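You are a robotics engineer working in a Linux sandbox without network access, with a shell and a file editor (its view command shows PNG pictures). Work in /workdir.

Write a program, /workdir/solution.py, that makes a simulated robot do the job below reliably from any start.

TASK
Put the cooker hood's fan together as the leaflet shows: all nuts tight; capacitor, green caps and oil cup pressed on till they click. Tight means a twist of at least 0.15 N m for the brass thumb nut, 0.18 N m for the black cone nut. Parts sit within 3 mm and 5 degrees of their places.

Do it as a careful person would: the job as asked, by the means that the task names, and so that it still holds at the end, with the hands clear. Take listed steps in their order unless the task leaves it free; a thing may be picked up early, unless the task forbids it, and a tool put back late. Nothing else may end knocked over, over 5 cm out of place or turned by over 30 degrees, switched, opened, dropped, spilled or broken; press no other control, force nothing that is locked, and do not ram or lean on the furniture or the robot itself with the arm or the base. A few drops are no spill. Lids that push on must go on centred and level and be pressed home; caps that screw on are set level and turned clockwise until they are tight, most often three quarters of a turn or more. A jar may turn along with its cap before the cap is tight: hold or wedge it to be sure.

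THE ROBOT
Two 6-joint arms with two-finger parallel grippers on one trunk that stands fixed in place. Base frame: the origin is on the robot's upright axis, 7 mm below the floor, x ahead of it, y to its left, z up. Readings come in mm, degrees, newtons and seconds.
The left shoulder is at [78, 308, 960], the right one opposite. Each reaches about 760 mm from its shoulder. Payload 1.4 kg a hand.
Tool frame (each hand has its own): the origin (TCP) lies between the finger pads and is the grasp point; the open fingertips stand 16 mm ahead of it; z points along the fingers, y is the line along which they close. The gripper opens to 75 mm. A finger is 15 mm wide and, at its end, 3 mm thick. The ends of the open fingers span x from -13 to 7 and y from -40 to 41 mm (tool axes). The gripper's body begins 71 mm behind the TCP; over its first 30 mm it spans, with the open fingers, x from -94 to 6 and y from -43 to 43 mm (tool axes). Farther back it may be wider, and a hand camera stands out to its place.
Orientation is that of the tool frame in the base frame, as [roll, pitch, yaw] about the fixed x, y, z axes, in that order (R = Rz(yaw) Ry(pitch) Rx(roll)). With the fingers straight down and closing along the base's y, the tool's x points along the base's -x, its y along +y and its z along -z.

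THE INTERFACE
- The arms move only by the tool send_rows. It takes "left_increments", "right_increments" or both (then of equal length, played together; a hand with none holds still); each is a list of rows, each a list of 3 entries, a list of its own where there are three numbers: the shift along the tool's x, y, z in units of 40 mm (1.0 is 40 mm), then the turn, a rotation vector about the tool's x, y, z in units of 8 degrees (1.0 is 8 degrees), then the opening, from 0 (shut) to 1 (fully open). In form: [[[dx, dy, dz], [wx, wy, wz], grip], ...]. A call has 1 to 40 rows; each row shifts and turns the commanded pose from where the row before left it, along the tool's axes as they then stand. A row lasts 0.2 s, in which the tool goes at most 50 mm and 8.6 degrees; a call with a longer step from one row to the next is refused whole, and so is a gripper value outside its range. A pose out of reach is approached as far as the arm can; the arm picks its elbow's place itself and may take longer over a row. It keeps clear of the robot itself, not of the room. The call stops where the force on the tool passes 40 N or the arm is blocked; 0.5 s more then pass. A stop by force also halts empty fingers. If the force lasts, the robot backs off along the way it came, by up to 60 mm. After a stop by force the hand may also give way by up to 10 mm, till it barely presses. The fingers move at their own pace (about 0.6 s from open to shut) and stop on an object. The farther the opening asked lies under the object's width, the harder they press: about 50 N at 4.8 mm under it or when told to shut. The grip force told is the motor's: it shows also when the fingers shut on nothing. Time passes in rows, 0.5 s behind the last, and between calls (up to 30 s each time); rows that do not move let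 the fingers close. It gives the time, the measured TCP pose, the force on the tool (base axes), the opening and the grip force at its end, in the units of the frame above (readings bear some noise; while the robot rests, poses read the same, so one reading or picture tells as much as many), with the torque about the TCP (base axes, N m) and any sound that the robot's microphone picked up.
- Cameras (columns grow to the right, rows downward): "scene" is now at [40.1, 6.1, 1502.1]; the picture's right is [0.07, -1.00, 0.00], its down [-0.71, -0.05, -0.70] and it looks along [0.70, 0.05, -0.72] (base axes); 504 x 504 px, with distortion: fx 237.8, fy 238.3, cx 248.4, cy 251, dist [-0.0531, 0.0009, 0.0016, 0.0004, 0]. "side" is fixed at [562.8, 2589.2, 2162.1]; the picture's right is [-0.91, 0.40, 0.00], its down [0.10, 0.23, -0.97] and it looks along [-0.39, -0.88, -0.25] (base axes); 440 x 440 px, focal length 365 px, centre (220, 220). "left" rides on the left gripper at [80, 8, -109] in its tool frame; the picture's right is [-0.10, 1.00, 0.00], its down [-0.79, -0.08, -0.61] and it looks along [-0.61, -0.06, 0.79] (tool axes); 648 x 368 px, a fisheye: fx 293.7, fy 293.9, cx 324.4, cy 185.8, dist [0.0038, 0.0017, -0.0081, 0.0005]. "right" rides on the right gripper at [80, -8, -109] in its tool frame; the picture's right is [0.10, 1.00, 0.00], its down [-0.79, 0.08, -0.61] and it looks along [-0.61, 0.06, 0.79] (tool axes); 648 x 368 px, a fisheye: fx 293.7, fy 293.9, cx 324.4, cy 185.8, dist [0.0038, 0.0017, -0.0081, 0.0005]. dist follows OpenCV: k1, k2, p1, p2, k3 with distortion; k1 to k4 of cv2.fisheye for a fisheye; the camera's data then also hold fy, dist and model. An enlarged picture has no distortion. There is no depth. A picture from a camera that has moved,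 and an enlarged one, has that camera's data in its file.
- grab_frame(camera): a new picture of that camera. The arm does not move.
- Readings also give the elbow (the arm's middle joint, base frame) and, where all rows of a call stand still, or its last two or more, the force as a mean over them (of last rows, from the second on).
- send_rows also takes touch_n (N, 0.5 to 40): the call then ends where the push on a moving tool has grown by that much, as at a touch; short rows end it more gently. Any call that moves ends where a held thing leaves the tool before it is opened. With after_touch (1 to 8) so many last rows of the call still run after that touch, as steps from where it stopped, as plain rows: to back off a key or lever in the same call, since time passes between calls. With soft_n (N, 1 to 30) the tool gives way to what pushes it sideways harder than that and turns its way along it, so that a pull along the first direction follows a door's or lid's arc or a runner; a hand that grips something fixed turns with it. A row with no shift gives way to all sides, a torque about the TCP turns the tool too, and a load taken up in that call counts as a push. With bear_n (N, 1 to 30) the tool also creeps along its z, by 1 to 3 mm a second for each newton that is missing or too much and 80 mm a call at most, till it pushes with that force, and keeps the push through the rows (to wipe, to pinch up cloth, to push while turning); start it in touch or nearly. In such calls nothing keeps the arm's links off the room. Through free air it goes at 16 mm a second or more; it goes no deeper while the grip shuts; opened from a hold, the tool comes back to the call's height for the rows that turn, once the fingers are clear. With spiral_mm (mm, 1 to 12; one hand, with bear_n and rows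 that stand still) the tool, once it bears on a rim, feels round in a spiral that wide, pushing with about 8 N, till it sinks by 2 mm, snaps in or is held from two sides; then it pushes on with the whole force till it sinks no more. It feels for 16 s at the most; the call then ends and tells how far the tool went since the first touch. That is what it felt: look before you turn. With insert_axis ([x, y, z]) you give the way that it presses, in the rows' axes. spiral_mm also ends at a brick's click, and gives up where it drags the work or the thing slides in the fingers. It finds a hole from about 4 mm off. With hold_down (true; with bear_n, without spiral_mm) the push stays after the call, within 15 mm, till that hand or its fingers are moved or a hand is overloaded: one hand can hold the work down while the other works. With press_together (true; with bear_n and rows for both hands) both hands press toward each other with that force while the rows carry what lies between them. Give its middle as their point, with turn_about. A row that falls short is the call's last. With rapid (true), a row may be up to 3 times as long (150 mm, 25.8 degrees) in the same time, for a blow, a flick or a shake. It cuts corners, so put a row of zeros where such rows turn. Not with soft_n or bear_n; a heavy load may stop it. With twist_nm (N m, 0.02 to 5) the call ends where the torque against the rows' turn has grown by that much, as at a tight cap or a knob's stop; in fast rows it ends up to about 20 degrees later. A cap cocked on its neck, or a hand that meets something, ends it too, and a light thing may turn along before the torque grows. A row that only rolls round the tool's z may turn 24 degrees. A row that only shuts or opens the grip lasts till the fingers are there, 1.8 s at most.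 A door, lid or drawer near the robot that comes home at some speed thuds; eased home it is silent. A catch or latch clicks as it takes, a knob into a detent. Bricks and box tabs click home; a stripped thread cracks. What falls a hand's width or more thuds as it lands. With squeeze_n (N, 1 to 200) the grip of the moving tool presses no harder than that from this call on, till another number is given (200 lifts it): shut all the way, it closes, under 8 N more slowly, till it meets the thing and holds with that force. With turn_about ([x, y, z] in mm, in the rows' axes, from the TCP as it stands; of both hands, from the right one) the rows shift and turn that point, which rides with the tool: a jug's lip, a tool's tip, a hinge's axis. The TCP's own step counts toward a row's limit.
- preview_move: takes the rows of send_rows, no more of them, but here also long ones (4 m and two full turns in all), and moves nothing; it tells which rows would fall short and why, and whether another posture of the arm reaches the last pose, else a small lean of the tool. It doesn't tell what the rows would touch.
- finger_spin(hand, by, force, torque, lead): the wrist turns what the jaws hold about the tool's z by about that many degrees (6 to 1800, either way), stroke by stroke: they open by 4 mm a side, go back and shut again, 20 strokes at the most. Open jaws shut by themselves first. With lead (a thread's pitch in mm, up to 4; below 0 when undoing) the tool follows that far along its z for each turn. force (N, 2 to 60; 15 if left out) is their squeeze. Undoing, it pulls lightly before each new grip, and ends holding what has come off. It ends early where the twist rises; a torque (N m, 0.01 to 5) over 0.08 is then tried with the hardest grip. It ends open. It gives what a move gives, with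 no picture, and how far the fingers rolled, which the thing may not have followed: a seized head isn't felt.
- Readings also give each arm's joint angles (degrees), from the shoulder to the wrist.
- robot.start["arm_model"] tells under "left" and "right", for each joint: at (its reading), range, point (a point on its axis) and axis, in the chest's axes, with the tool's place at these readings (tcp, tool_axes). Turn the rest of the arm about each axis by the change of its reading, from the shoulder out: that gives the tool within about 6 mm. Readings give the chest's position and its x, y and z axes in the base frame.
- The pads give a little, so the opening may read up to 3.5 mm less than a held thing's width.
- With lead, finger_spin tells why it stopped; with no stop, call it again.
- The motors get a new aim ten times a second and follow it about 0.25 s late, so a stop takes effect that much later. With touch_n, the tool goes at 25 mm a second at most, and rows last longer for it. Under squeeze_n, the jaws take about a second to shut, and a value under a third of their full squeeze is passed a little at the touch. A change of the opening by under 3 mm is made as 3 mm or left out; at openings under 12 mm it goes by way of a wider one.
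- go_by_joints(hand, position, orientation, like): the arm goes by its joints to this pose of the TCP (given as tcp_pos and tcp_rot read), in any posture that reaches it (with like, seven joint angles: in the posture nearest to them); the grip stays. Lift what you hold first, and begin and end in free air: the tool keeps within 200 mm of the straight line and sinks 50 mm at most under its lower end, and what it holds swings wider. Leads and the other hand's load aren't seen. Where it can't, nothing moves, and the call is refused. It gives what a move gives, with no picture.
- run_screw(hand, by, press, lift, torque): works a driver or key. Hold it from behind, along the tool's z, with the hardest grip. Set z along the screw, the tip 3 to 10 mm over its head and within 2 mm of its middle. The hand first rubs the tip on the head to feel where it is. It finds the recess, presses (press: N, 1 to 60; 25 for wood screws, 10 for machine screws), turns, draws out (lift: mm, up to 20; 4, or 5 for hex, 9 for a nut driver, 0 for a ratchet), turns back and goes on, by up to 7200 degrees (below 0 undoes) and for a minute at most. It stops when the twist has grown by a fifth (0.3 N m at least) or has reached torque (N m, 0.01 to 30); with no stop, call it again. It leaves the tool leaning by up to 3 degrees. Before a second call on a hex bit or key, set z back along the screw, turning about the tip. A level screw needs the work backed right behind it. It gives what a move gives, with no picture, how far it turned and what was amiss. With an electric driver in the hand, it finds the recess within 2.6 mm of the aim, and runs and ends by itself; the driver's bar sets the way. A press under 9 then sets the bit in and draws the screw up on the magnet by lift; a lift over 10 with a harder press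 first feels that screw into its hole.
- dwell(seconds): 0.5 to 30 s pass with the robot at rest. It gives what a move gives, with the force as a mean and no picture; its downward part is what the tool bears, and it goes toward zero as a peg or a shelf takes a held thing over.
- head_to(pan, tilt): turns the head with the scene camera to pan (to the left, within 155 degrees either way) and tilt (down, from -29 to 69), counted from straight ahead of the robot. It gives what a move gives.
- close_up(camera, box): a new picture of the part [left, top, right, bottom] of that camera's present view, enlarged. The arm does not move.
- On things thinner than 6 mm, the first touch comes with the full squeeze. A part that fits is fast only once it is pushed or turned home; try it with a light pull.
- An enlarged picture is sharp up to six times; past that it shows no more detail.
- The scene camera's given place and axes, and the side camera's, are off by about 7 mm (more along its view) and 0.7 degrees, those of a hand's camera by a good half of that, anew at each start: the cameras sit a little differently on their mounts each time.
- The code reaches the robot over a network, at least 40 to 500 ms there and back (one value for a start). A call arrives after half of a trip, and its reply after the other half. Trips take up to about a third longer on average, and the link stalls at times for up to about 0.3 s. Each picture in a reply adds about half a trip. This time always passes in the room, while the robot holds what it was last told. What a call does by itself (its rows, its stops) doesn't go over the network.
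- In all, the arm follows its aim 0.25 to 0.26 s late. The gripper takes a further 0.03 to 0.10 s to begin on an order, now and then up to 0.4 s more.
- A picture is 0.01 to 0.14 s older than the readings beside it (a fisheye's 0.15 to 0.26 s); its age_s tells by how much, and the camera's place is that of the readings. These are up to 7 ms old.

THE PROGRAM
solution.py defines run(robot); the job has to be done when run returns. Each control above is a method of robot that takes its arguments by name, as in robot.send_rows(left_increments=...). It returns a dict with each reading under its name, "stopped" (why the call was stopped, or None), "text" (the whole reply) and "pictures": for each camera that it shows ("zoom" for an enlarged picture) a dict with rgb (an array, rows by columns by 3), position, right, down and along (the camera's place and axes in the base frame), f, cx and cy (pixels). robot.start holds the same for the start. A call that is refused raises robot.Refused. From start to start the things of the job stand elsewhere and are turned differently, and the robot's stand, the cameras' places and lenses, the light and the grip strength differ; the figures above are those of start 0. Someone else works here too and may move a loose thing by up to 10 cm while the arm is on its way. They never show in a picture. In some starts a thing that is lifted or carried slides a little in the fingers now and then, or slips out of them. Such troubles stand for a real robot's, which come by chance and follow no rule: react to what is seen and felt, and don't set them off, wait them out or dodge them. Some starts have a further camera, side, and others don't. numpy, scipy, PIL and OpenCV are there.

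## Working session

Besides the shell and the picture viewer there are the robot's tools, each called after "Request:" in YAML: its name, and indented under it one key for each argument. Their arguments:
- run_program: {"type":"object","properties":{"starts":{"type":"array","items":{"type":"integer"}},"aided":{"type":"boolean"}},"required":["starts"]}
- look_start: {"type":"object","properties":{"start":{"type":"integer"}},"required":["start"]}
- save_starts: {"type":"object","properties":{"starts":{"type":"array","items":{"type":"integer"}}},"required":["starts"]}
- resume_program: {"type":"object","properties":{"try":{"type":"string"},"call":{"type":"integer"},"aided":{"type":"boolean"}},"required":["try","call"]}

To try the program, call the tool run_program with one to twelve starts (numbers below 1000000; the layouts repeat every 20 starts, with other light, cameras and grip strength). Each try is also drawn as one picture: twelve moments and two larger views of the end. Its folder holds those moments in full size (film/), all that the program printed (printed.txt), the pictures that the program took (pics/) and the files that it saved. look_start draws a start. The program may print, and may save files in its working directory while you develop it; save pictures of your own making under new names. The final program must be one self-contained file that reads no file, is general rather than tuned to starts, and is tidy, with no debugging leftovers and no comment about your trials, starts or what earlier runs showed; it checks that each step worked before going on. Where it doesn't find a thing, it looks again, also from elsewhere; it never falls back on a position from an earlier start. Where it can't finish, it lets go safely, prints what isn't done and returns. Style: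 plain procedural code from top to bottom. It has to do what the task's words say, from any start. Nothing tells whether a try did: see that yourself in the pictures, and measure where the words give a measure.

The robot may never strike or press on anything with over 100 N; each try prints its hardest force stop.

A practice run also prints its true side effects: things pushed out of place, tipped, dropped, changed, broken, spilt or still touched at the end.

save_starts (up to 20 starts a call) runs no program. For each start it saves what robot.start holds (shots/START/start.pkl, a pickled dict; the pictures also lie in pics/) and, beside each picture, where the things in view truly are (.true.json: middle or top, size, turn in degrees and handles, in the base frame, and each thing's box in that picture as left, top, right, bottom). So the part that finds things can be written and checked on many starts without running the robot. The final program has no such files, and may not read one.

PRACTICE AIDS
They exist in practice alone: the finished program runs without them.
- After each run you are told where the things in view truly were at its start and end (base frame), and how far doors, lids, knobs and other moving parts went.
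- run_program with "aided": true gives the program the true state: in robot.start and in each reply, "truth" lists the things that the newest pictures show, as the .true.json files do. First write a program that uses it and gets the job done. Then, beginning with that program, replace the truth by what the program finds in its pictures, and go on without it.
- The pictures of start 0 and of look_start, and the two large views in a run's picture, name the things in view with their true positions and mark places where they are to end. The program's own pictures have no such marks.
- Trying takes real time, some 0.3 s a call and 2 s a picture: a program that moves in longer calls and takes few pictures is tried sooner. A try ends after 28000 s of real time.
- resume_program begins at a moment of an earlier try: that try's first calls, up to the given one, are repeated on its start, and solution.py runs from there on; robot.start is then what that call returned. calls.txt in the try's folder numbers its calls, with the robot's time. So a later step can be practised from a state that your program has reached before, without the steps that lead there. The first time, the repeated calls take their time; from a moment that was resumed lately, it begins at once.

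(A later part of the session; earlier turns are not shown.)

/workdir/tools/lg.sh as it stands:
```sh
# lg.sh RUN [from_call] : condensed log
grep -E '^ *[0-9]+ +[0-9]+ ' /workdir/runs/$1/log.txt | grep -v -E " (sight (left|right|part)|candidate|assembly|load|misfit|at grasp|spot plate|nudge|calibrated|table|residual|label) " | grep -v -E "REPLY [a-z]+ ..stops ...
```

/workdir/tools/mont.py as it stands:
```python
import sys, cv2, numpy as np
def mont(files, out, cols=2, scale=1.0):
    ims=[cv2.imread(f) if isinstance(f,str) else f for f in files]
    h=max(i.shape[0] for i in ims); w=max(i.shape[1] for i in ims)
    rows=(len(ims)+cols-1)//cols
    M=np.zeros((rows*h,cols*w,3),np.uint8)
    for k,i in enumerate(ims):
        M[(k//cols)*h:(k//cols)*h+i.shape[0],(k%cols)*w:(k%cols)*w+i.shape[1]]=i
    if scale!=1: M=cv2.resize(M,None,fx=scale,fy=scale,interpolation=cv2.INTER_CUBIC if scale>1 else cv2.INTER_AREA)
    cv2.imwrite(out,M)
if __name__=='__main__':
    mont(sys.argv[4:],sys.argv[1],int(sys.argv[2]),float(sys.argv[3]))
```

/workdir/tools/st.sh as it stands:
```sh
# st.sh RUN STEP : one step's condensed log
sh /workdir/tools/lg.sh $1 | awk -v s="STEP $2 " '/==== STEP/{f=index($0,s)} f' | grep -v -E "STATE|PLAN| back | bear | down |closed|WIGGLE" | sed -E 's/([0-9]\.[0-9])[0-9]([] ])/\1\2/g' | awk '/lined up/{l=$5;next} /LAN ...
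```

```bash
cd /workdir; cat src/m5_vision.py; python3 tools/mont.py tmp/m.png 3 0.6 runs/049_start197/v{215,216,224,226,231,233}.jpg
```

```text
# ------------------------------------------------------------------- seeing

FISHEYE_FOCAL, FISHEYE_CENTRE, FISHEYE_SIZE = 293.8, np.array([324.0, 185.0]), np.array([648, 368])


def camera_now(hand):
    return tool_now(hand) @ camera_mount(hand, ARM[hand]['calibration'])


def take_view(hand, centre, half):
    """An enlarged picture of a square of the hand camera's frame."""
    half = min(max(half, 54), 184)
    centre = np.clip(centre, half, FISHEYE_SIZE - half)
    box = [int(round(edge)) for edge in np.r_[centre - half, centre + half]]
    picture = WORLD['robot'].close_up(camera=hand, box=box)['pictures']['zoom']
    DEV['calls'] += 1  #DEV
    axes = np.array([picture['right'], picture['down'], picture['along']]).T
    q = inverse(hand, pose(axes, picture['position']) @ invert(CAMERA_MOUNT[hand]))
    if q is not None:
        store_joints(hand, q)
    view = {'rgb': picture['rgb'], 'focal': picture['f'], 'centre': np.array([picture['cx'], picture['cy']]) - 0.5,
            'hand': hand, 'q': ARM[hand]['q'], 'camera': camera_now(hand)}
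    view['free'] = free_pixels(view, tool_now(hand), ARM[hand]['width'])
    DEV['n'] += 1; view['n'] = DEV['n']; view['width'] = ARM[hand]['width']; view['tool'] = tool_now(hand)  #DEV
    pickle.dump({k: (v if k != 'rgb' else cv2.imencode('.jpg', v, [1, 96, cv2.IMWRITE_JPEG_SAMPLING_FACTOR, cv2.IMWRITE_JPEG_SAMPLING_FACTOR_444])[1]) for k, v in view.items() if k != 'free'}, open('view%03d.pkl' % DEV['n'], 'wb'))  #DEV
    return view


def photograph(hand, point, radius):
    """An enlarged picture of a ball in space."""
    seen = apply(invert(camera_now(hand)), point)
    centre = FISHEYE_CENTRE + FISHEYE_FOCAL * math.atan2(length(seen[:2]), seen[2]) * unit(seen[:2])
    return take_view(hand, centre, FISHEYE_FOCAL * math.atan(radius / length(seen)))


def project(view, points):
    seen = apply(invert(view['camera']), points)
    return seen[..., :2] / np.maximum(seen[..., 2:], 1) * view['focal'] + view['centre']


def back_project(view, pixel, height):
    ray = view['camera'][:3, :3] @ np.r_[(pixel - view['centre']) / view['focal'], 1]
    return view['camera'][:3, 3] + ray * (height - view['camera'][2, 3]) / min(ray[2], -0.05)


def free_pixels(view, tool, width):
    """Marks what the hand's own fingers and body leave uncovered."""
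    free = np.zeros(view['rgb'].shape[:2], np.uint8)
    free[2:-2, 2:-2] = 1
    border = int(view['focal'] * (0.012 if WORLD['mats'] else 0.04))
    pieces = [finger_corners(width, side)[rows] for side in (1, -1) for rows in (slice(30), slice(24, 42), slice(36, 54))]
    for corners in pieces + [box_corners(HAND_BOXES[0])]:
        hull = cv2.convexHull(project(view, apply(tool, corners)).astype(np.int32))
        cv2.fillConvexPoly(free, hull, 0)
        cv2.polylines(free, [hull], True, 0, 2 * border + 1)
    return free


def is_free(view, pixels):
    cells = np.clip(np.round(pixels).astype(int), 0, np.array(view['free'].shape[::-1]) - 1)
    return view['free'][cells[..., 1], cells[..., 0]] > 0


# Each colour's log red/green, log blue/green and log brightness, and how much each may vary.
COLOURS = {'wood': ((0.26, -0.27, 4.85), (0.05, 0.06, 0.6)), 'yellow': ((0.13, -0.51, 5.03), (0.05, 0.09, 0.5)),
           'orange': ((0.39, -0.38, 4.97), (0.05, 0.06, 0.4)), 'grey': ((0.02, -0.04, 4.95), (0.08, 0.08, 0.7)),
           'black': ((0.0, 0.01, 4.35), (0.08, 0.08, 0.35)), 'white': ((0.04, -0.07, 5.35), (0.07, 0.07, 0.25)),
           'red': ((0.81, -0.12, 4.55), (0.15, 0.1, 0.6)), 'green': ((-0.6, -0.5, 4.65), (0.2, 0.2, 0.6)),
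           'blue': ((-0.35, 0.4, 4.65), (0.2, 0.2, 0.6)), 'brass': ((0.26, -0.82, 4.45), (0.08, 0.14, 0.4)),
           'brown': ((0.44, -0.58, 4.6), (0.08, 0.1, 0.3)), 'slate': ((-0.01, 0.0, 4.4), (0.1, 0.15, 0.35))}


def colours(view):
    """The picture at half size in log colours, balanced on the table and the mats."""
    if 'colours' not in view:
        logs = np.log(cv2.resize(view['rgb'], None, fx=0.5, fy=0.5, interpolation=cv2.INTER_AREA) + np.float32(8))
        image = cv2.transform(logs, np.array([[1, -1, 0], [0, -1, 1], [1 / 3] * 3]))
        sample = image[::4, ::4][view['free'][::8, ::8] > 0]
        ground = np.array([COLOURS[name][0] for name in ('wood', 'yellow', 'orange', 'grey')])
        casts = np.array(list(itertools.product(np.arange(-0.09, 0.1, 0.03), repeat=2)))
        misses = np.linalg.norm((sample[::5, None] - ground)[None, ..., :2] - casts[:, None, None], axis=3).min(axis=2)
        cast = casts[(np.minimum(misses, 0.06).mean(axis=1) + 0.1 * np.hypot(*casts.T)).argmin()]
        offsets = sample[:, None] - ground[:3]
        near = offsets[np.linalg.norm(offsets[..., :2] - cast, axis=2) < 0.05]
        view['colours'] = image - np.float32(np.median(near, axis=0) if len(near) > 150 else np.r_[cast, 0])
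        view['cast'] = cast  #DEV
    return view['colours']


def likeness(view, colour):
    """How much each free pixel of the half-size picture is of this colour."""
    middle, sigma = np.float32(COLOURS[colour])
    misses = cv2.transform(np.square((colours(view) - middle) / sigma), np.ones((1, 3)))
    return np.exp(-0.5 * misses) * view['free'][::2, ::2]


def gradients(view):
    if 'gradients' not in view:
        image = 20 * np.sqrt(cv2.GaussianBlur(view['rgb'].astype(np.float32), (0, 0), 0.9) + 10)
        view['gradients'] = [cv2.Sobel(image, -1, 1, 0, scale=0.125), cv2.Sobel(image, -1, 0, 1, scale=0.125)]
    return view['gradients']


def edge_maps(view):
    """Edge strength in each of eight directions, at a quarter of the picture's size."""
    if 'edge_maps' not in view:
        gx, gy = gradients(view)
        xx, yy, xy = [cv2.pyrDown(cv2.transform(product, np.ones((1, 3)))) for product in (gx * gx, gy * gy, gx * gy)]
        view['edge_maps'] = []
        for angle in np.arange(8) * math.pi / 8:
            c, s = math.cos(angle), math.sin(angle)
            power = xx * (c * c) + yy * (s * s) + xy * (2 * c * s)
            strength = power / (power + 8) * np.square(np.square(power / (xx + yy + 1e-6)))
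            coarse = cv2.dilate(strength, np.ones((3, 3), np.uint8))[::2, ::2]
            view['edge_maps'].append(cv2.GaussianBlur(coarse, (0, 0), 0.7))
    return view['edge_maps']


def hidden_by(shape, frame, points, eye):
    """Which points this solid hides from the eye."""
    back = np.linalg.inv(frame)
    points, eye = apply(back, points), apply(back, eye)
    far = np.linalg.norm(eye - points, axis=1, keepdims=True)
    rays = (eye - points) / far
    near = np.linalg.norm(np.cross(shape['centre'] - points, rays), axis=1) < shape['size']
    p, d, far = points[near], rays[near], far[near]
    level = shape['cones'][:, 3] == shape['cones'][:, 5]
    with np.errstate(all='ignore'):
        x, y, r0, z0, r1, _ = shape['cones'][level].T
        t = (z0 - p[:, 2:]) / d[:, 2:]
        r = np.hypot(p[:, :1] + t * d[:, :1] - x, p[:, 1:2] + t * d[:, 1:2] - y)
        hit = ((t > 0.6) & (t < far) & ((r - r0) * (r - r1) < 0)).any(axis=1)
        x, y, r0, z0, r1, z1 = shape['cones'][~level].T
        slope = (r1 - r0) / (z1 - z0)
        x, y, r = p[:, :1] - x, p[:, 1:2] - y, r0 + slope * (p[:, 2:] - z0) - 0.02
        a = d[:, :1] ** 2 + d[:, 1:2] ** 2 - (slope * d[:, 2:]) ** 2
        b = x * d[:, :1] + y * d[:, 1:2] - r * slope * d[:, 2:]
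        root = np.sqrt(b * b - a * (x * x + y * y - r * r))
        for t in ((root - b) / a, (-root - b) / a):
            z = p[:, 2:] + t * d[:, 2:]
            hit |= ((t > 0.6) & (t < far) & ((z - z0) * (z - z1) < 0)).any(axis=1)
        for low, high, turn in shape['blocks']:
            t0, t1 = (low + 0.02 - p @ turn) / (d @ turn), (high - 0.02 - p @ turn) / (d @ turn)
            enter, leave = np.minimum(t0, t1).max(axis=1), np.maximum(t0, t1).min(axis=1)
            hit |= (leave > enter) & (leave > 0.6) & (enter < far[:, 0])
    near[near] = hit
    return near


def is_hidden(view, points, solids):
    """Which points lie outside the picture, or behind the hand or one of these solids."""
    hidden = ~is_free(view, project(view, points))
    for shape, frame in solids:
        hidden[~hidden] = hidden_by(shape, frame, points[~hidden], view['camera'][:3, 3])
    return hidden


def edges_of(shape, frame, eye):
    """Points and tangents of a solid's creases and of its silhouette from the eye."""
    eye = apply(np.linalg.inv(frame), eye)
    x, y, radius, z, slope, rise = shape['walls'].T
    cosine = (radius + slope * (eye[2] - z)) / (np.hypot(eye[0] - x, eye[1] - y) + 1e-6)
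    shown = np.einsum('nij,nj->ni', shape['flanks'], eye - shape['creases']).prod(axis=1) <= 0
    points, tangents = [shape['creases'][shown]], [shape['tangents'][shown]]
    for side in (1, -1):
        angle = np.arctan2(eye[1] - y, eye[0] - x) + side * np.arccos(np.clip(cosine, -1, 1))
        c, s, real = np.cos(angle), np.sin(angle), np.abs(cosine) < 1
        points.append(np.c_[x + radius * c, y + radius * s, z][real])
        tangents.append(np.c_[slope * c * rise, slope * s * rise, rise][real])
    return apply(frame, np.vstack(points)), np.vstack(tangents) @ frame[:3, :3].T


def outline(view, model, frame, blockers=()):
    """The visible edges of a model (shapes with their poses in it): points, pixels, normals, lengths."""
    eye = view['camera'][:3, 3]
    solids = [(shape, frame @ seat) for shape, seat in model]
    points, tangents = map(np.vstack, zip(*[edges_of(shape, at, eye) for shape, at in solids]))
    shown = ~is_hidden(view, points, list(blockers) + solids[::-1])
    points, pixels = points[shown], project(view, points[shown])
    along = project(view, points + 0.01 * tangents[shown]) - pixels
    lengths = np.linalg.norm(along, axis=1) + 1e-9
    return points, pixels, along[:, ::-1] * (1, -1) / lengths[:, None], 100 * lengths


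def edges_across(view, pixels, normals, reach):
    """Offsets and strengths of the picture's edges along each normal."""
    steps = np.arange(-reach - 1, reach + 2)
    where = (pixels[:, None] + steps[:, None] * normals[:, None]).astype(np.float32)
    gx, gy = [cv2.remap(gradient, where, None, cv2.INTER_LINEAR) for gradient in gradients(view)]
    power = np.square(gx * normals[:, None, :1] + gy * normals[:, None, 1:]).sum(axis=2)
    strength = power / (power + 4) * (power / ((gx * gx + gy * gy).sum(axis=2) + 1e-6)) ** 4
    size = np.sqrt(power)
    a, b, c = size[:, :-2], size[:, 1:-1], size[:, 2:]
    offsets = steps[1:-1] + np.clip(0.5 * (a - c) / np.minimum(a - 2 * b + c, -1e-6), -0.5, 0.5)
    return offsets, np.where((b >= a) & (b > c), strength[:, 1:-1], 0)


def pixel_rates(view, points):
    """How each point's pixel moves with the point."""
    axes = view['camera'][:3, :3].T
    seen = apply(invert(view['camera']), points)[..., None]
    return (axes[:2] - seen[..., :2, :] / seen[..., 2:, :] * axes[2]) * view['focal'] / seen[..., 2:, :]


def align(view, model, frame, doubt, blockers=()):
    """Slides the model's outline over the picture to where it matches best."""
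    points, pixels, normals, lengths = outline(view, model, frame, blockers)
    if len(points) < 10:
        return frame, 0.0
    rates = pixel_rates(view, points.mean(axis=0))
    scatter = rates @ doubt[:3, :3] @ rates.T + 4 * np.eye(2)
    reach = min(45, 1 + int(0.6 * math.sqrt(scatter.diagonal().max())))
    maps = [np.pad(strength, reach + 1) for strength in edge_maps(view)]
    votes = np.zeros((2 * reach + 1, 2 * reach + 1), np.float32)
    bins = np.round(np.arctan2(normals[:, 1], normals[:, 0]) * 8 / math.pi).astype(int) % 8
    for (x, y), direction in zip((np.round(pixels / 4).astype(int) + 1).tolist(), bins.tolist()):
        votes += maps[direction][y:y + 2 * reach + 1, x:x + 2 * reach + 1]
    shifts = 4.0 * (np.indices(votes.shape)[::-1].reshape(2, -1).T - reach)
    scores = votes.ravel() / len(points) - 0.008 * (shifts @ np.linalg.inv(scatter) * shifts).sum(axis=1)
    best = shifts[scores.argmax()]
    return shifted(frame, doubt[:3, :3] @ rates.T @ np.linalg.solve(scatter, best)), scores.max()


def fit(view, model, expected, doubt, blockers=(), start=None, widths=(4, 2.5, 1.5, 1.0)):
    """Fits a model's pose to the picture's edges, given the expected pose and its covariance.

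    The result's score is the share of the model's edges that the picture shows.
    """
    frame = align(view, model, expected, doubt, blockers)[0] if start is None else start
    middle = pose(np.eye(3), model[0][0]['centre'])
    trust = np.linalg.inv(doubt)
    for width in widths:
        points, pixels, normals, lengths = outline(view, model, frame, blockers)
        if len(points) < 10:
            return {'pose': expected, 'doubt': doubt, 'score': 0.0, 'support': 0.0}
        local = apply(invert(frame), points)
        offsets, strengths = edges_across(view, pixels, normals, int(3 * width) + 1)
        lengths = np.minimum(lengths, 15)
        for _ in range(4):
            points, pivot = apply(frame, local), (frame @ middle)[:3, 3]
            misses = offsets - ((project(view, points) - pixels) * normals).sum(axis=1, keepdims=True)
            odds = strengths * np.exp(-0.5 * np.square(misses / width))
            total = odds.sum(axis=1)
            weights = total / (total + 0.25) * lengths / max(15, lengths.sum() / 80) / width
            slopes = np.einsum('ni,nij->nj', normals, pixel_rates(view, points))
            slopes = np.c_[slopes, np.radians(np.cross(points - pivot, slopes))]
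            firmness = slopes.T @ (slopes * weights[:, None]) + trust
            pull = slopes.T @ (weights * (odds * misses).sum(axis=1) / (total + 1e-9))
            step = np.linalg.solve(firmness, pull + trust @ difference(expected @ middle, frame @ middle))
            frame = shifted(turned_about(frame, pivot, rotation_of(step[3:])), step[:3])
    found = (strengths * np.exp(-0.5 * np.square(misses / 1.5))).max(axis=1)
    return {'pose': frame, 'doubt': np.linalg.inv(firmness), 'score': found @ lengths / lengths.sum(),
            'support': (found - 0.25) @ lengths}


def model_of(kind):
    return [(SHAPES[kind], np.eye(4))]


def blockers_for(hand, *but):
    """The solids that may stand between this hand's camera and what it looks at."""
    solids = [(SHAPES[thing['kind']], pose_of(thing)) for thing in things(*but)]
    solids += [(make_shape([], [((2 - x, 2 - y, 0), (x - 2, y - 2, z - 2.5), 0)], 80), frame)
               for frame, (x, y, z) in WORLD['mats']]
    load = load_of(hand)
    return solids + ([(load[0], tool_now(hand) @ load[1])] if load else [])


def viewpoints(hand, point, nearest, farthest, count, askew=10):
    """Random postures from which the hand's camera has a point in its open field."""
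    random = WORLD['random']
    back = invert(camera_mount(hand, ARM[hand]['calibration']))
    bearing = heading(point - shoulder(hand))
    found = []
    for _ in range(60 * count):
        gaze = (rot_z(bearing + random.uniform(-60, 60)) @ rot_y(180 - random.uniform(12, 62))
                @ rot_z(90 + random.uniform(-2, 2) * askew))
        axes = gaze @ rot_x(-random.uniform(4, 20)) @ rot_y(random.uniform(-askew, askew))
        q = joints_for(hand, pose(axes, point - gaze[:, 2] * random.uniform(nearest, farthest)) @ back, 3)
        if q is not None:
            found.append(q)
        if len(found) == count:
            break
    return found
def show(view, label, *items):  #DEV
    image = view['rgb'][..., ::-1].copy()  #DEV
    for model, frame, *rest in items:  #DEV
        for u in outline(view, model, frame, *rest)[1]: cv2.circle(image, tuple(np.round(u * 8).astype(int)), 10, (255, 0, 255), -1, cv2.LINE_AA, 3)  #DEV
    image = image[::-1, ::-1].copy()  #DEV
    for colour, thick in (((0, 0, 0), 6), ((255, 255, 255), 2)): cv2.putText(image, '%d %s' % (view['n'], label), (8, 634), 0, 1.1, colour, thick)  #DEV
    if DEV['save']: cv2.imwrite('v%03d.jpg' % view['n'], image)  #DEV
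    return image  #DEV
```

View /workdir/tmp/m.png

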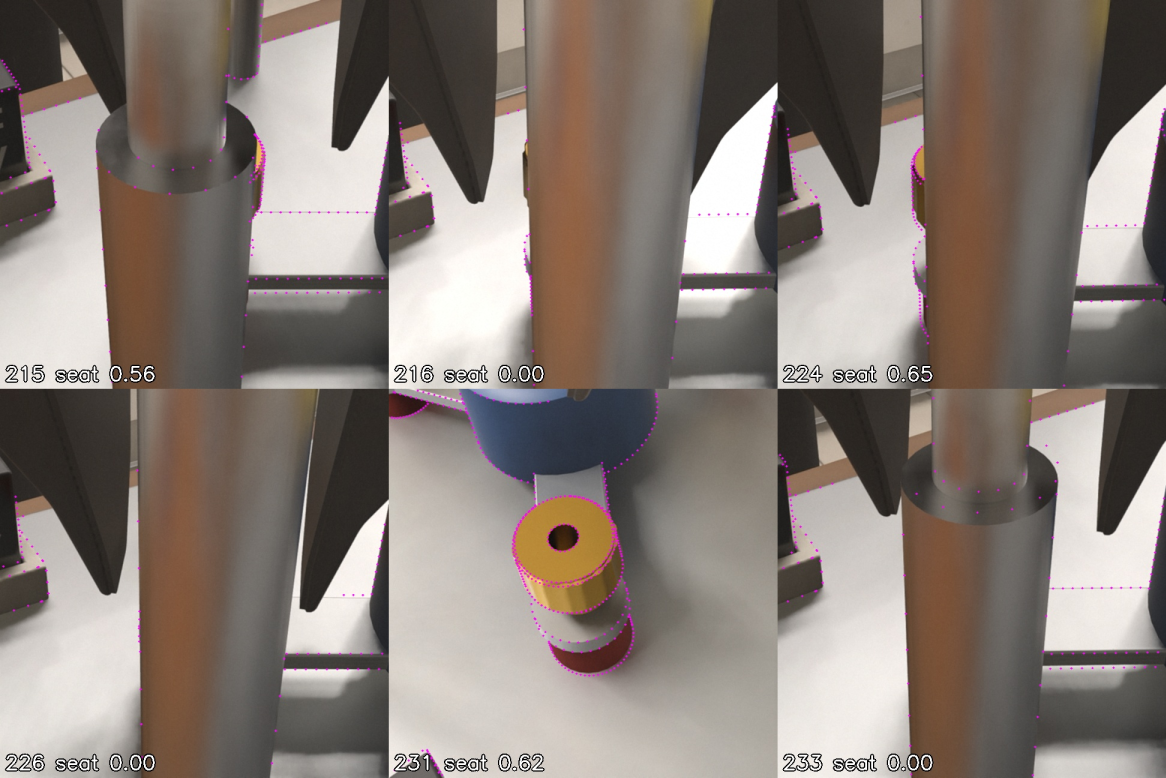

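```bash
cd /workdir; sh tools/st.sh 049_start188 7 150 | head -50; echo; sh tools/lg.sh 049_start188 | grep "STEP"
```

```text
643 ==== STEP 7 thumb nut
645 inspect thumb nut left 195 0.5 0.3 [-1.1 3.1 1.8]
645 PICK left thumb nut (135, 6, 0) [419.4 558.4 749.8 ]
655 inspect housing left 198 0.7 0.3 [0.7 -0.1 0.2 ]
657 inspect thumb nut left 199 0.6 89.0 [7.2 1.5 1.1]
657 PICK left thumb nut (180, 126, 0) [419.6 553.2 760.7 ]
668 SET DOWN left [422.7 431.5 758.3] 90.0
677 inspect thumb nut left 204 0.6 89.9 [-1.4 6.9 -0.8]
677 PICK left thumb nut (180, 54, 0) [408.5 455.5 759.0]
702 LANDED thumb nut 213 [5.9 -1.2 7.8 -0.7 -1.0 0. ] [0.9 -0.1 2.1] miss 0.2
704 PULLED [11.6 1.4 3.2] [0.6 0.4 -2.3]
718 LANDED thumb nut 218 [4.4 -0.3 8.0 0.1 -2.3 -0.0] [0.8 -0.4 2.8] miss 0.1
720 PULLED [11.0 0.4 3.4] [1.4 0.4 -1.3]
725 SEAT thumb nut 220 0.3 [53.6 -31.0 40.9] 0.63
730 SEAT thumb nut 223 0.3 [53.3 -30.3 33.9] 0.26
730 NOT SECURED thumb nut
884 Traceback (most recent call last):

111 ==== STEP 0 capacitor
211 ==== STEP 1 rubber mount
256 ==== STEP 2 rubber mount
303 ==== STEP 3 rubber mount
337 ==== STEP 4 motor
384 ==== STEP 5 thumb nut
522 ==== STEP 6 thumb nut
643 ==== STEP 7 thumb nut
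```

```bash
cd /workdir; awk '$2>=643 && $2<=705' runs/049_start188/log.txt | grep -v nudge | sed -E 's/ +/ /g' | cut -c1-150; python3 tools/mont.py tmp/m.png 4 0.45 runs/049_start188/v{196,197,207,209,210,211,212,213,214,218,220,223}.jpg
```

```text
1254 643 STATE 6 cpu 129.3
1254 643 ==== STEP 7 thumb nut
1258 645 inspect thumb nut left 195 0.55 0.32 [-1.15 3.19 1.81]
1258 645 PLAN thumb nut (np.float64(13.470419022186858), 'left', (135, 6, 0), 30) {'left': np.float64(3.3659326055304826), 'right': np.float64(14.0878
1258 645 PICK left thumb nut (135, 6, 0) [419.48 558.4 749.8 ]
1265 647 sight part 196 0.55 [-0.75 -0.29 0.87 0.16 -0.93 1.31]
1270 652 sight part 197 0.13 [ 0.14 0.99 0.37 -0.01 -0.11 1.98]
1278 655 inspect housing left 198 0.71 0.36 [ 0.77 -0.17 0.2 ]
1284 657 inspect thumb nut left 199 0.68 89.06 [7.29 1.58 1.19]
1284 657 PLAN thumb nut None {'left': np.float64(3.3659326055304826), 'right': np.float64(14.087805460415437)} 137.22
1284 657 PICK left thumb nut (180, 126, 0) [419.61 553.24 760.7 ]
1288 659 sight part 200 0.59 [ 0.81 -0.45 -0.93 -0.15 0.17 -0.69]
1295 665 sight part 201 0.59 [-0.18 0.47 0.22 -0.22 0.21 0.46]
1295 665 at grasp [0.33 0.05 0.11 0.87 0.87 0.57]
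1296 666 closed thumb nut 20.6 22
1296 667 load 202 0.65 [-0.14 0.02 0.04 -0.66 0.18 -0.91]
1299 668 SET DOWN left [422.7 431.55 758.35] 90.0
1302 670 load 203 0.64 [-0.02 -0.06 0.11 -0.23 0.04 -0.31]
1306 673 down 1.48
1314 677 inspect thumb nut left 204 0.62 89.95 [-1.48 6.9 -0.88]
1314 677 PLAN thumb nut (np.float64(42.39201055201082), 'left', (180, 54, 0), -45) {'left': np.float64(3.3659326055304826), 'right': np.float64(14.087
1314 677 PICK left thumb nut (180, 54, 0) [408.55 455.52 759.05]
1320 679 sight part 205 0.54 [ 0.95 -2.35 0.72 -0.28 -0.04 -0.47]
1326 684 sight part 206 0.51 [-0.25 -0.66 -0.21 0.2 0.03 0.48]
1326 684 at grasp [-0.52 0.25 0.08 0.92 0.68 0.17]
1327 685 closed thumb nut 20.4 22
1327 686 load 207 0.47 [ 0.35 0.01 0.05 0.12 -0.16 -0.18]
1330 687 STATE held687 cpu 141.19
1335 689 assembly 208 0.68 [ 0.16 0.99 -0.15 -0.06 0.03 -0.03]
1335 690 assembly 209 0.6 [0.14 0.05 0.28 0.17 0.03 0.04]
1335 690 load 209 0.47 [ 0.15 -0.17 -0.22 0.11 0.11 -0.16]
1338 692 assembly 210 0.6 [-0.38 -0.77 0.3 0.01 0.08 -0.11]
1338 692 load 210 0.52 [ 0. -0.1 0.01 0.01 -0.01 -0.02]
1344 698 assembly 211 0.67 [ 0.03 0.58 -0.19 0.01 0.07 -0.01]
1344 699 assembly 212 0.54 [ 0.08 -0.16 0.23 -0.02 -0.13 0.01]
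1344 699 load 212 0.54 [-0.01 0.26 -0.01 -0.05 -0.04 0.06]
1344 699 lined up 0 0.23 [-1.75 -0.27 -3.82 0.28 0.41 0. ]
1349 702 assembly 213 0.48 [-0.13 -0.25 -0.2 -0.01 0.25 -0.26]
1349 702 load 213 0.51 [-0.08 0.28 -0.07 -0.5 0.2 0.72]
1349 702 LANDED thumb nut 213 [ 5.98 -1.27 7.85 -0.77 -1.02 0. ] [ 0.9 -0.1 2.1]
1352 704 PULLED [11.67 1.44 3.23] [ 0.6 0.4 -2.3]
```

View /workdir/tmp/m.png

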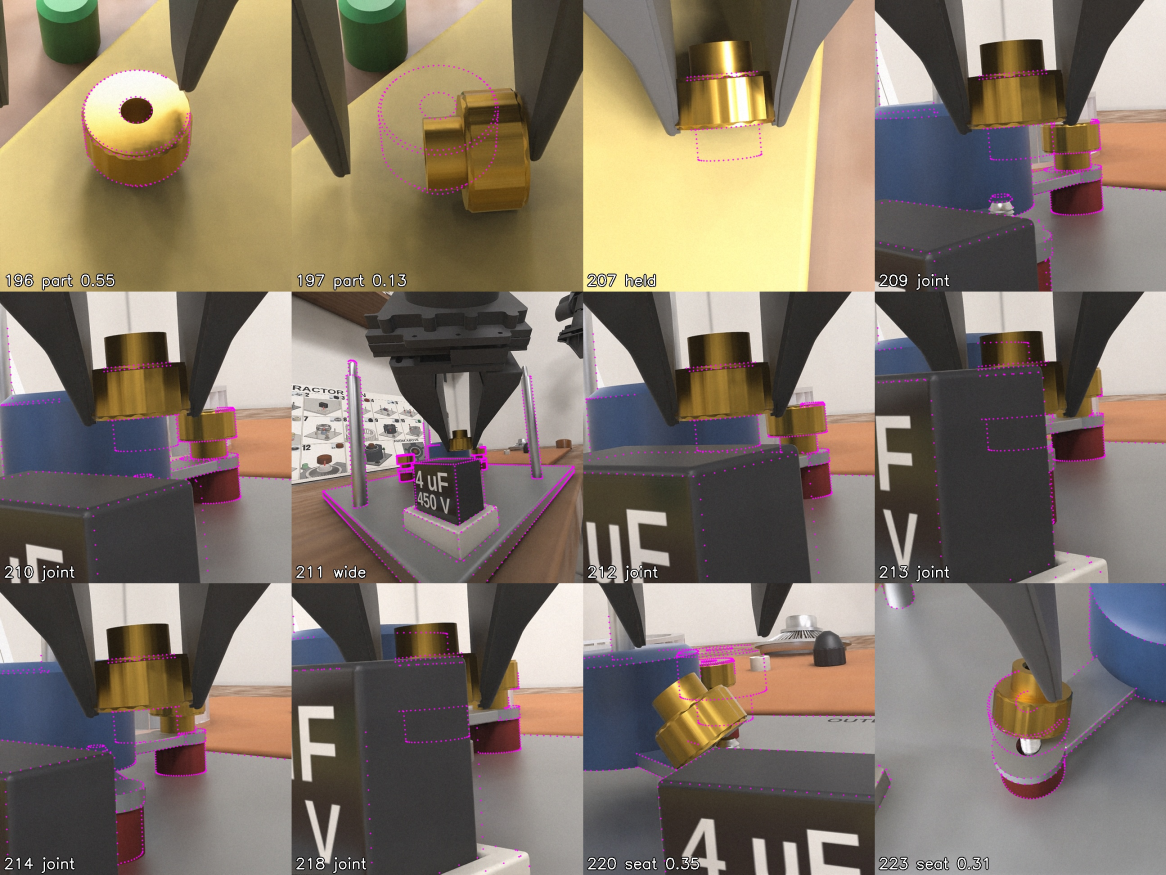

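```bash
cd /workdir; sh tools/st.sh 049_start193 14 130 | head -60; echo; grep -h -B12 -A4 "force" runs/049_start190/log.txt | grep -v "nudge\|assembly\| load \|stops so far" | sed -E 's/ +/ /g' | cut -c1-260 | head -30
```

```text
1104 ==== STEP 14 green cap
1106 inspect green cap left 315 0.5 89.8 [-0.0 0.4 0.1]
1114 inspect green cap left 319 0.5 90.0 [-1.0 -1.2 0.9]
1114 NO REGRASP green cap {'left': 0, 'right': 0}
1116 inspect green cap left 320 0.6 89.9 [-0.0 0.5 -0.4]
1116 NO REGRASP green cap {'left': 0, 'right': 0}
1118 inspect green cap left 321 0.5 89.9 [1.2 0.7 -0.6]
1118 NO REGRASP green cap {'left': 0, 'right': 0}
1120 inspect green cap left 322 0.6 90.1 [0.7 2.4 1.4]
1120 NO REGRASP green cap {'left': 0, 'right': 0}
1122 inspect green cap left 323 0.6 90.1 [-1.1 -1.5 0.1]
1122 NO REGRASP green cap {'left': 0, 'right': 0}
1124 inspect green cap left 324 0.6 90.0 [-0.8 -1.8 -0.0]
1124 NO REGRASP green cap {'left': 0, 'right': 0}
1126 inspect green cap left 325 0.6 89.9 [1.1 1.7 -0.1]
1126 NO REGRASP green cap {'left': 0, 'right': 0}
1128 inspect green cap left 326 0.6 89.5 [-0.0 -2.2 -1.2]
1128 NO REGRASP green cap {'left': 0, 'right': 0}
1130 inspect green cap left 327 0.6 89.7 [-0.4 0.1 0.1 ]
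1130 NO REGRASP green cap {'left': 0, 'right': 0}
1132 inspect green cap left 328 0.6 89.8 [0.1 -0.0 0.3]
1132 PICK left green cap (15, -102, 0) [563.9 83.5 754.6]
1145 inspect green cap left 331 0.6 89.6 [-1.5 -0.8 -1.6]
1145 PICK left green cap (180, 108, -1) [563.1 83.1 753.8]
1153 SET DOWN left [407.3 189.9 764.3] 90.0
1162 inspect green cap left 336 0.8 90.2 [-1.0 0.5 0.2]
1162 PICK right green cap (0, -48, 0) [404.6 189.8 764.7]
1178 SET DOWN right [429.8 -276.0 758.2] 13.0
1187 inspect green cap right 341 0.8 0.3 [2.6 -1.7 -2.5]
1187 PICK right green cap (0, 12, 0) [426.7 -270.5 756.7]
1228 LANDED green cap 352 [2.1 -1.7 0.8 1.5 0.1 0. ] [-1.5 -2.5 5. ] miss 0.2
1251 LANDED green cap 358 [2.4 -2.5 1.2 2.4 1.1 0. ] [-2.6 -1.7 3.6] miss 0.5
1267 LANDED green cap 363 [2.2 -1.9 1.2 2.4 0.7 0. ] [-1.8 -1.7 4.8] miss 0.3
1289 LANDED green cap 371 [1.8 -2.1 1.3 2.4 0.9 -0. ] [-1.2 -2.7 4.9] miss 0.1
1303 LANDED green cap 377 [1.1 -2.0 1.6 2.6 1.1 -0.0] [-2. -2.8 4.6] miss 0.4
1327 LANDED green cap 384 [2.3 -2.7 1.4 2.4 0.8 -0.0] [-3.2 -4.9 3.7] miss 0.5
1328 SET DOWN right [429.2 -274.0 756.4] 0.0
1339 inspect green cap right 387 0.8 0.3 [0.2 0.5 -0.1]
1339 PICK right green cap (0, 12, 0) [418.2 -267.0 757.6]
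1373 LANDED green cap 396 [1.3 -0.5 2.1 2.3 0.3 0. ] [0.9 -1.2 2.6] miss 0.3
1389 LANDED green cap 401 [0.2 -1.9 1.0 2.6 1.0 0. ] [-0.9 -1.9 3.7] miss 0.3
1409 LANDED green cap 407 [1.3 -0.7 2.0 3.0 1.1 0. ] [-2.1 -4.5 3.2] miss 0.1
1422 LANDED green cap 412 [0.2 -1.6 2.0 2.7 1.2 -0.0] [-1.1 -3.8 4.1] miss 0.4
1446 LANDED green cap 418 [1.8 -3.0 1.6 2.7 1.2 -0. ] [-2.6 -2.4 4.4] miss 0.3
1470 LANDED green cap 424 [2.0 -2.8 1.5 2.4 1.1 -0.0] [-1.8 -2.2 4.4] miss 0.3
1471 SET DOWN right [429.2 -274.0 756.4] 0.0
1482 inspect green cap right 427 0.8 0.1 [-0.5 0.5 -0.4]
1482 PICK right green cap (0, 12, 0) [417.9 -266.3 757.4 ]
1495 Traceback (most recent call last):

 741 445 SEAT thumb nut 164 0.56 [-0.41 61.89 34.44] 1.01
 741 445 STROKE right 21 496 424
 753 449 SEAT thumb nut 166 0.6 [ 0.03 61.92 34.64] 0.92
 756 451 SEAT thumb nut 167 0.57 [-0.09 62.05 34.41] 0.84
 764 455 TURN 0 34.41 21.6 9 [0.02] 
 772 457 TURN 1 34.23 20.4 9 [0.02] 
 785 462 TURN 2 34.05 21.6 9 [0.03] 
```

```bash
cd /workdir; grep -h "REPLY" runs/049_start190/log.txt | sed -E 's/ +/ /g' | cut -c1-330 | head -3; n=$(grep -m1 "REPLY" runs/049_start190/log.txt | awk '{print $2}'); awk -v n=$n '$2>=n-12 && $2<=n+14' runs/049_start190/log.txt | grep -v "stops so far" | sed -E 's/ +/ /g' | cut -c1-160; python3 tools/mont.py tmp/m.png 4 0.45 runs/049_start193/v{315,317,329,330,336,338,341,344,351,352,357,358}.jpg
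```

```text
 364 194 REPLY right ['heard: snap']
 778 459 REPLY right ['stops so far: 1, the hardest at 85 N', 'stopped in row 4 (right hand): the force on the tool passed its limit at 85 N (the readings are from after the stop); the commanded pose is now the measured one']
 781 461 REPLY right ['stops so far: 1, the hardest at 85 N']
 344 182 nudge [ 0. 0. 0. 0.02 -0.14 0.06] [ 0.11 0.05 -0.01 -0.02 -0.18 0.23]
 345 183 nudge [ 0. 0. 0. 0.04 0.24 -0.1 ] [ 0.06 -0. -0. -0. 0.29 -0.23]
 345 184 assembly 66 0.6 [-0.24 0.2 0.34 -0.04 0.1 -0.06]
 345 184 load 66 0.92 [ 0.03 0.04 -0.13 0.01 0.03 -0. ]
 345 184 lined up 1 0.29 [-8.31 -7.21 -7.18 0.02 0.48 -0.18]
 353 187 assembly 67 0.72 [-1.13 -0.44 -0.75 0.08 0.16 0.12]
 353 187 load 67 0.94 [-0.07 0.02 0.13 0.08 0.03 -0.07]
 357 190 assembly 68 0.77 [-0.24 0.69 -0.07 0.22 0.02 0.02]
 357 190 load 68 0.93 [ 0.03 0.02 0.01 -0.03 0.02 -0.02]
 357 190 LANDED capacitor 68 [ 0.27 -0.9 0.48 -3.12 6.49 -0.03] [ 0.19 -1.21 3.96 0.66 -0.06 0.05] [-0.6 -0.1 6.7]
 361 192 bear 8 [1. 0.4 9.4] [ 0.15 -1.26 4.57 0.43 -0.02 0.09] 17.2
 362 193 bear 14 [ 0.6 -1.3 14.9] [ 0.79 -0.38 6.63 0.58 -0.14 0.11] 17.2
 364 194 REPLY right ['heard: snap']
 364 194 bear 20 [ 2.4 1.4 18.7] [ 3.26 1.07 12.06 0.88 -0.72 0.09] 17.2
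 365 196 assembly 69 0.74 [ 1.83 0.13 0.29 -0.21 -0.18 -0.16]
 365 196 load 69 0.92 [-0.03 0.01 0.03 -0. -0.04 -0.02]
 365 196 PUSHED [ 0.22 -1.12 10.19 0.21 -0.19 0.03]
 369 199 assembly 70 0.65 [-0.55 -0.24 0.33 0.19 0.03 0.23]
 369 200 assembly 71 0.76 [ 0.27 -0.05 -0.4 0. -0.15 -0.13]
 369 200 SEAT capacitor 71 0.89 [ 88.54 -85.41 12.11] 1.77
 369 200 STATE 0 cpu 66.79
 369 200 ==== STEP 1 rubber mount
 379 203 inspect rubber mount left 72 0.89 0.33 [-0.77 -0.03 0.03]
 379 203 ends 0.01 0.01 0.92 0.13
 379 203 PLAN rubber mount (np.float64(10.77966503731622), 'right', (60, 18, 0), 60) {'left': np.float64(6.181966455179778), 'right': np.float64(3.2796664045643
 379 203 PICK right rubber mount (60, 18, 0) [359.31 136. 749.18]
 390 206 sight part 73 0.93 [ 1.58 0.26 0.58 -0.22 0.02 -0.8 ]
 394 208 nudge [ 0. -0.12 0. -0.09 0.4 0. ] [-0. -0.12 0. -0.61 0.5 -0.01][ WARN:0@0.011] global loadsave.cpp:275 findDecoder imread_('runs/049_start193/v317.jpg'): can't open/read file: check file path/integrity
Traceback (most recent call last):
  File "/workdir/tools/mont.py", line 12, in <module>
    mont(sys.argv[4:],sys.argv[1],int(sys.argv[2]),float(sys.argv[3]))
    ~~~~^^^^^^^^^^^^^^^^^^^^^^^^^^^^^^^^^^^^^^^^^^^^^^^^^^^^^^^^^^^^^^
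  File "/workdir/tools/mont.py", line 4, in mont
    h=max(i.shape[0] for i in ims); w=max(i.shape[1] for i in ims)
  File "/workdir/tools/mont.py", line 4, in <genexpr>
    h=max(i.shape[0] for i in ims); w=max(i.shape[1] for i in ims)
          ^^^^^^^
AttributeError: 'NoneType' object has no attribute 'shape'
```

View /workdir/tmp/m.png

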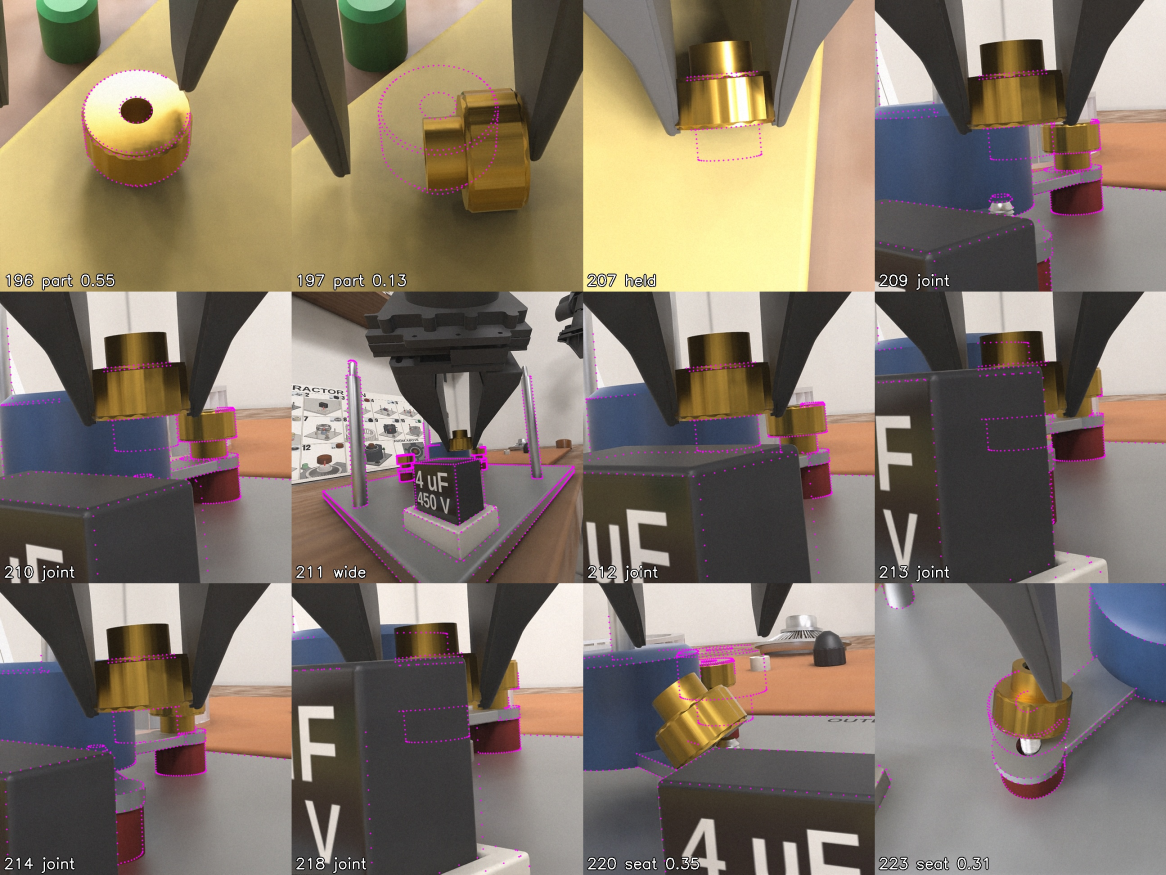

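```bash
cd /workdir; sed -i 's/mont(sys.argv\[4:\]/mont([f for f in sys.argv[4:] if __import__("os").path.exists(f)]/' tools/mont.py; awk '$2>=451 && $2<=470' runs/049_start190/log.txt | grep -v "'stops so far: 1, the hardest at 85 N'.$" | sed -E 's/ +/ /g' | cut -c1-140; python3 tools/mont.py tmp/m.png 4 0.45 runs/049_start193/v{315,329,330,336,338,341,344,351,352,357,358}.jpg runs/049_start190/v167.jpg && echo made
```

```text
 756 451 assembly 167 0.63 [ 0.3 0.35 -0.03 -0.09 0.07 -0.18]
 756 451 SEAT thumb nut 167 0.57 [-0.09 62.05 34.41] 0.84
 758 452 nudge [ 0. -0.12 0. -0.24 -0.01 0. ] [ 0.08 -0.18 0.65 -0.84 0.04 -0.04]
 759 453 nudge [ 0. -0.26 0. -0.01 0.18 0. ] [ 0.01 -0.02 -0.05 0.08 0. -0. ]
 760 454 nudge [ 0. -0.22 0. -0.04 0.21 0. ] [-0.09 -0.06 -0. -0.03 0.1 0. ]
 764 455 TURN 0 34.41 21.6 9 [0.02] 
 772 457 TURN 1 34.23 20.4 9 [0.02] 
 778 459 REPLY right ['stops so far: 1, the hardest at 85 N', 'stopped in row 4 (right hand): the force on the tool passed its limit at 85 N
 779 460 nudge [0. 0.34 0. 0.17 0.38 0. ] [-0.19 -0.09 -1.1 -0.81 0.58 0.06]
 785 462 TURN 2 34.05 21.6 9 [0.03] 
 789 464 assembly 168 0.56 [ 2.76 2. -0.97 -0.05 0.28 0.06]
 789 464 SEAT thumb nut 168 0.52 [ 0.29 61.73 33.75] 1.76
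 796 466 TURN 3 33.75 20.4 9 [0.02] 
 804 468 TURN 4 33.57 21.6 9 [0.04] 
 810 470 nudge [ 0. 0.4 0. 0.48 -0.01 0. ] [ 0.05 1.26 0.01 0.69 0.01 -0.04]
made
```

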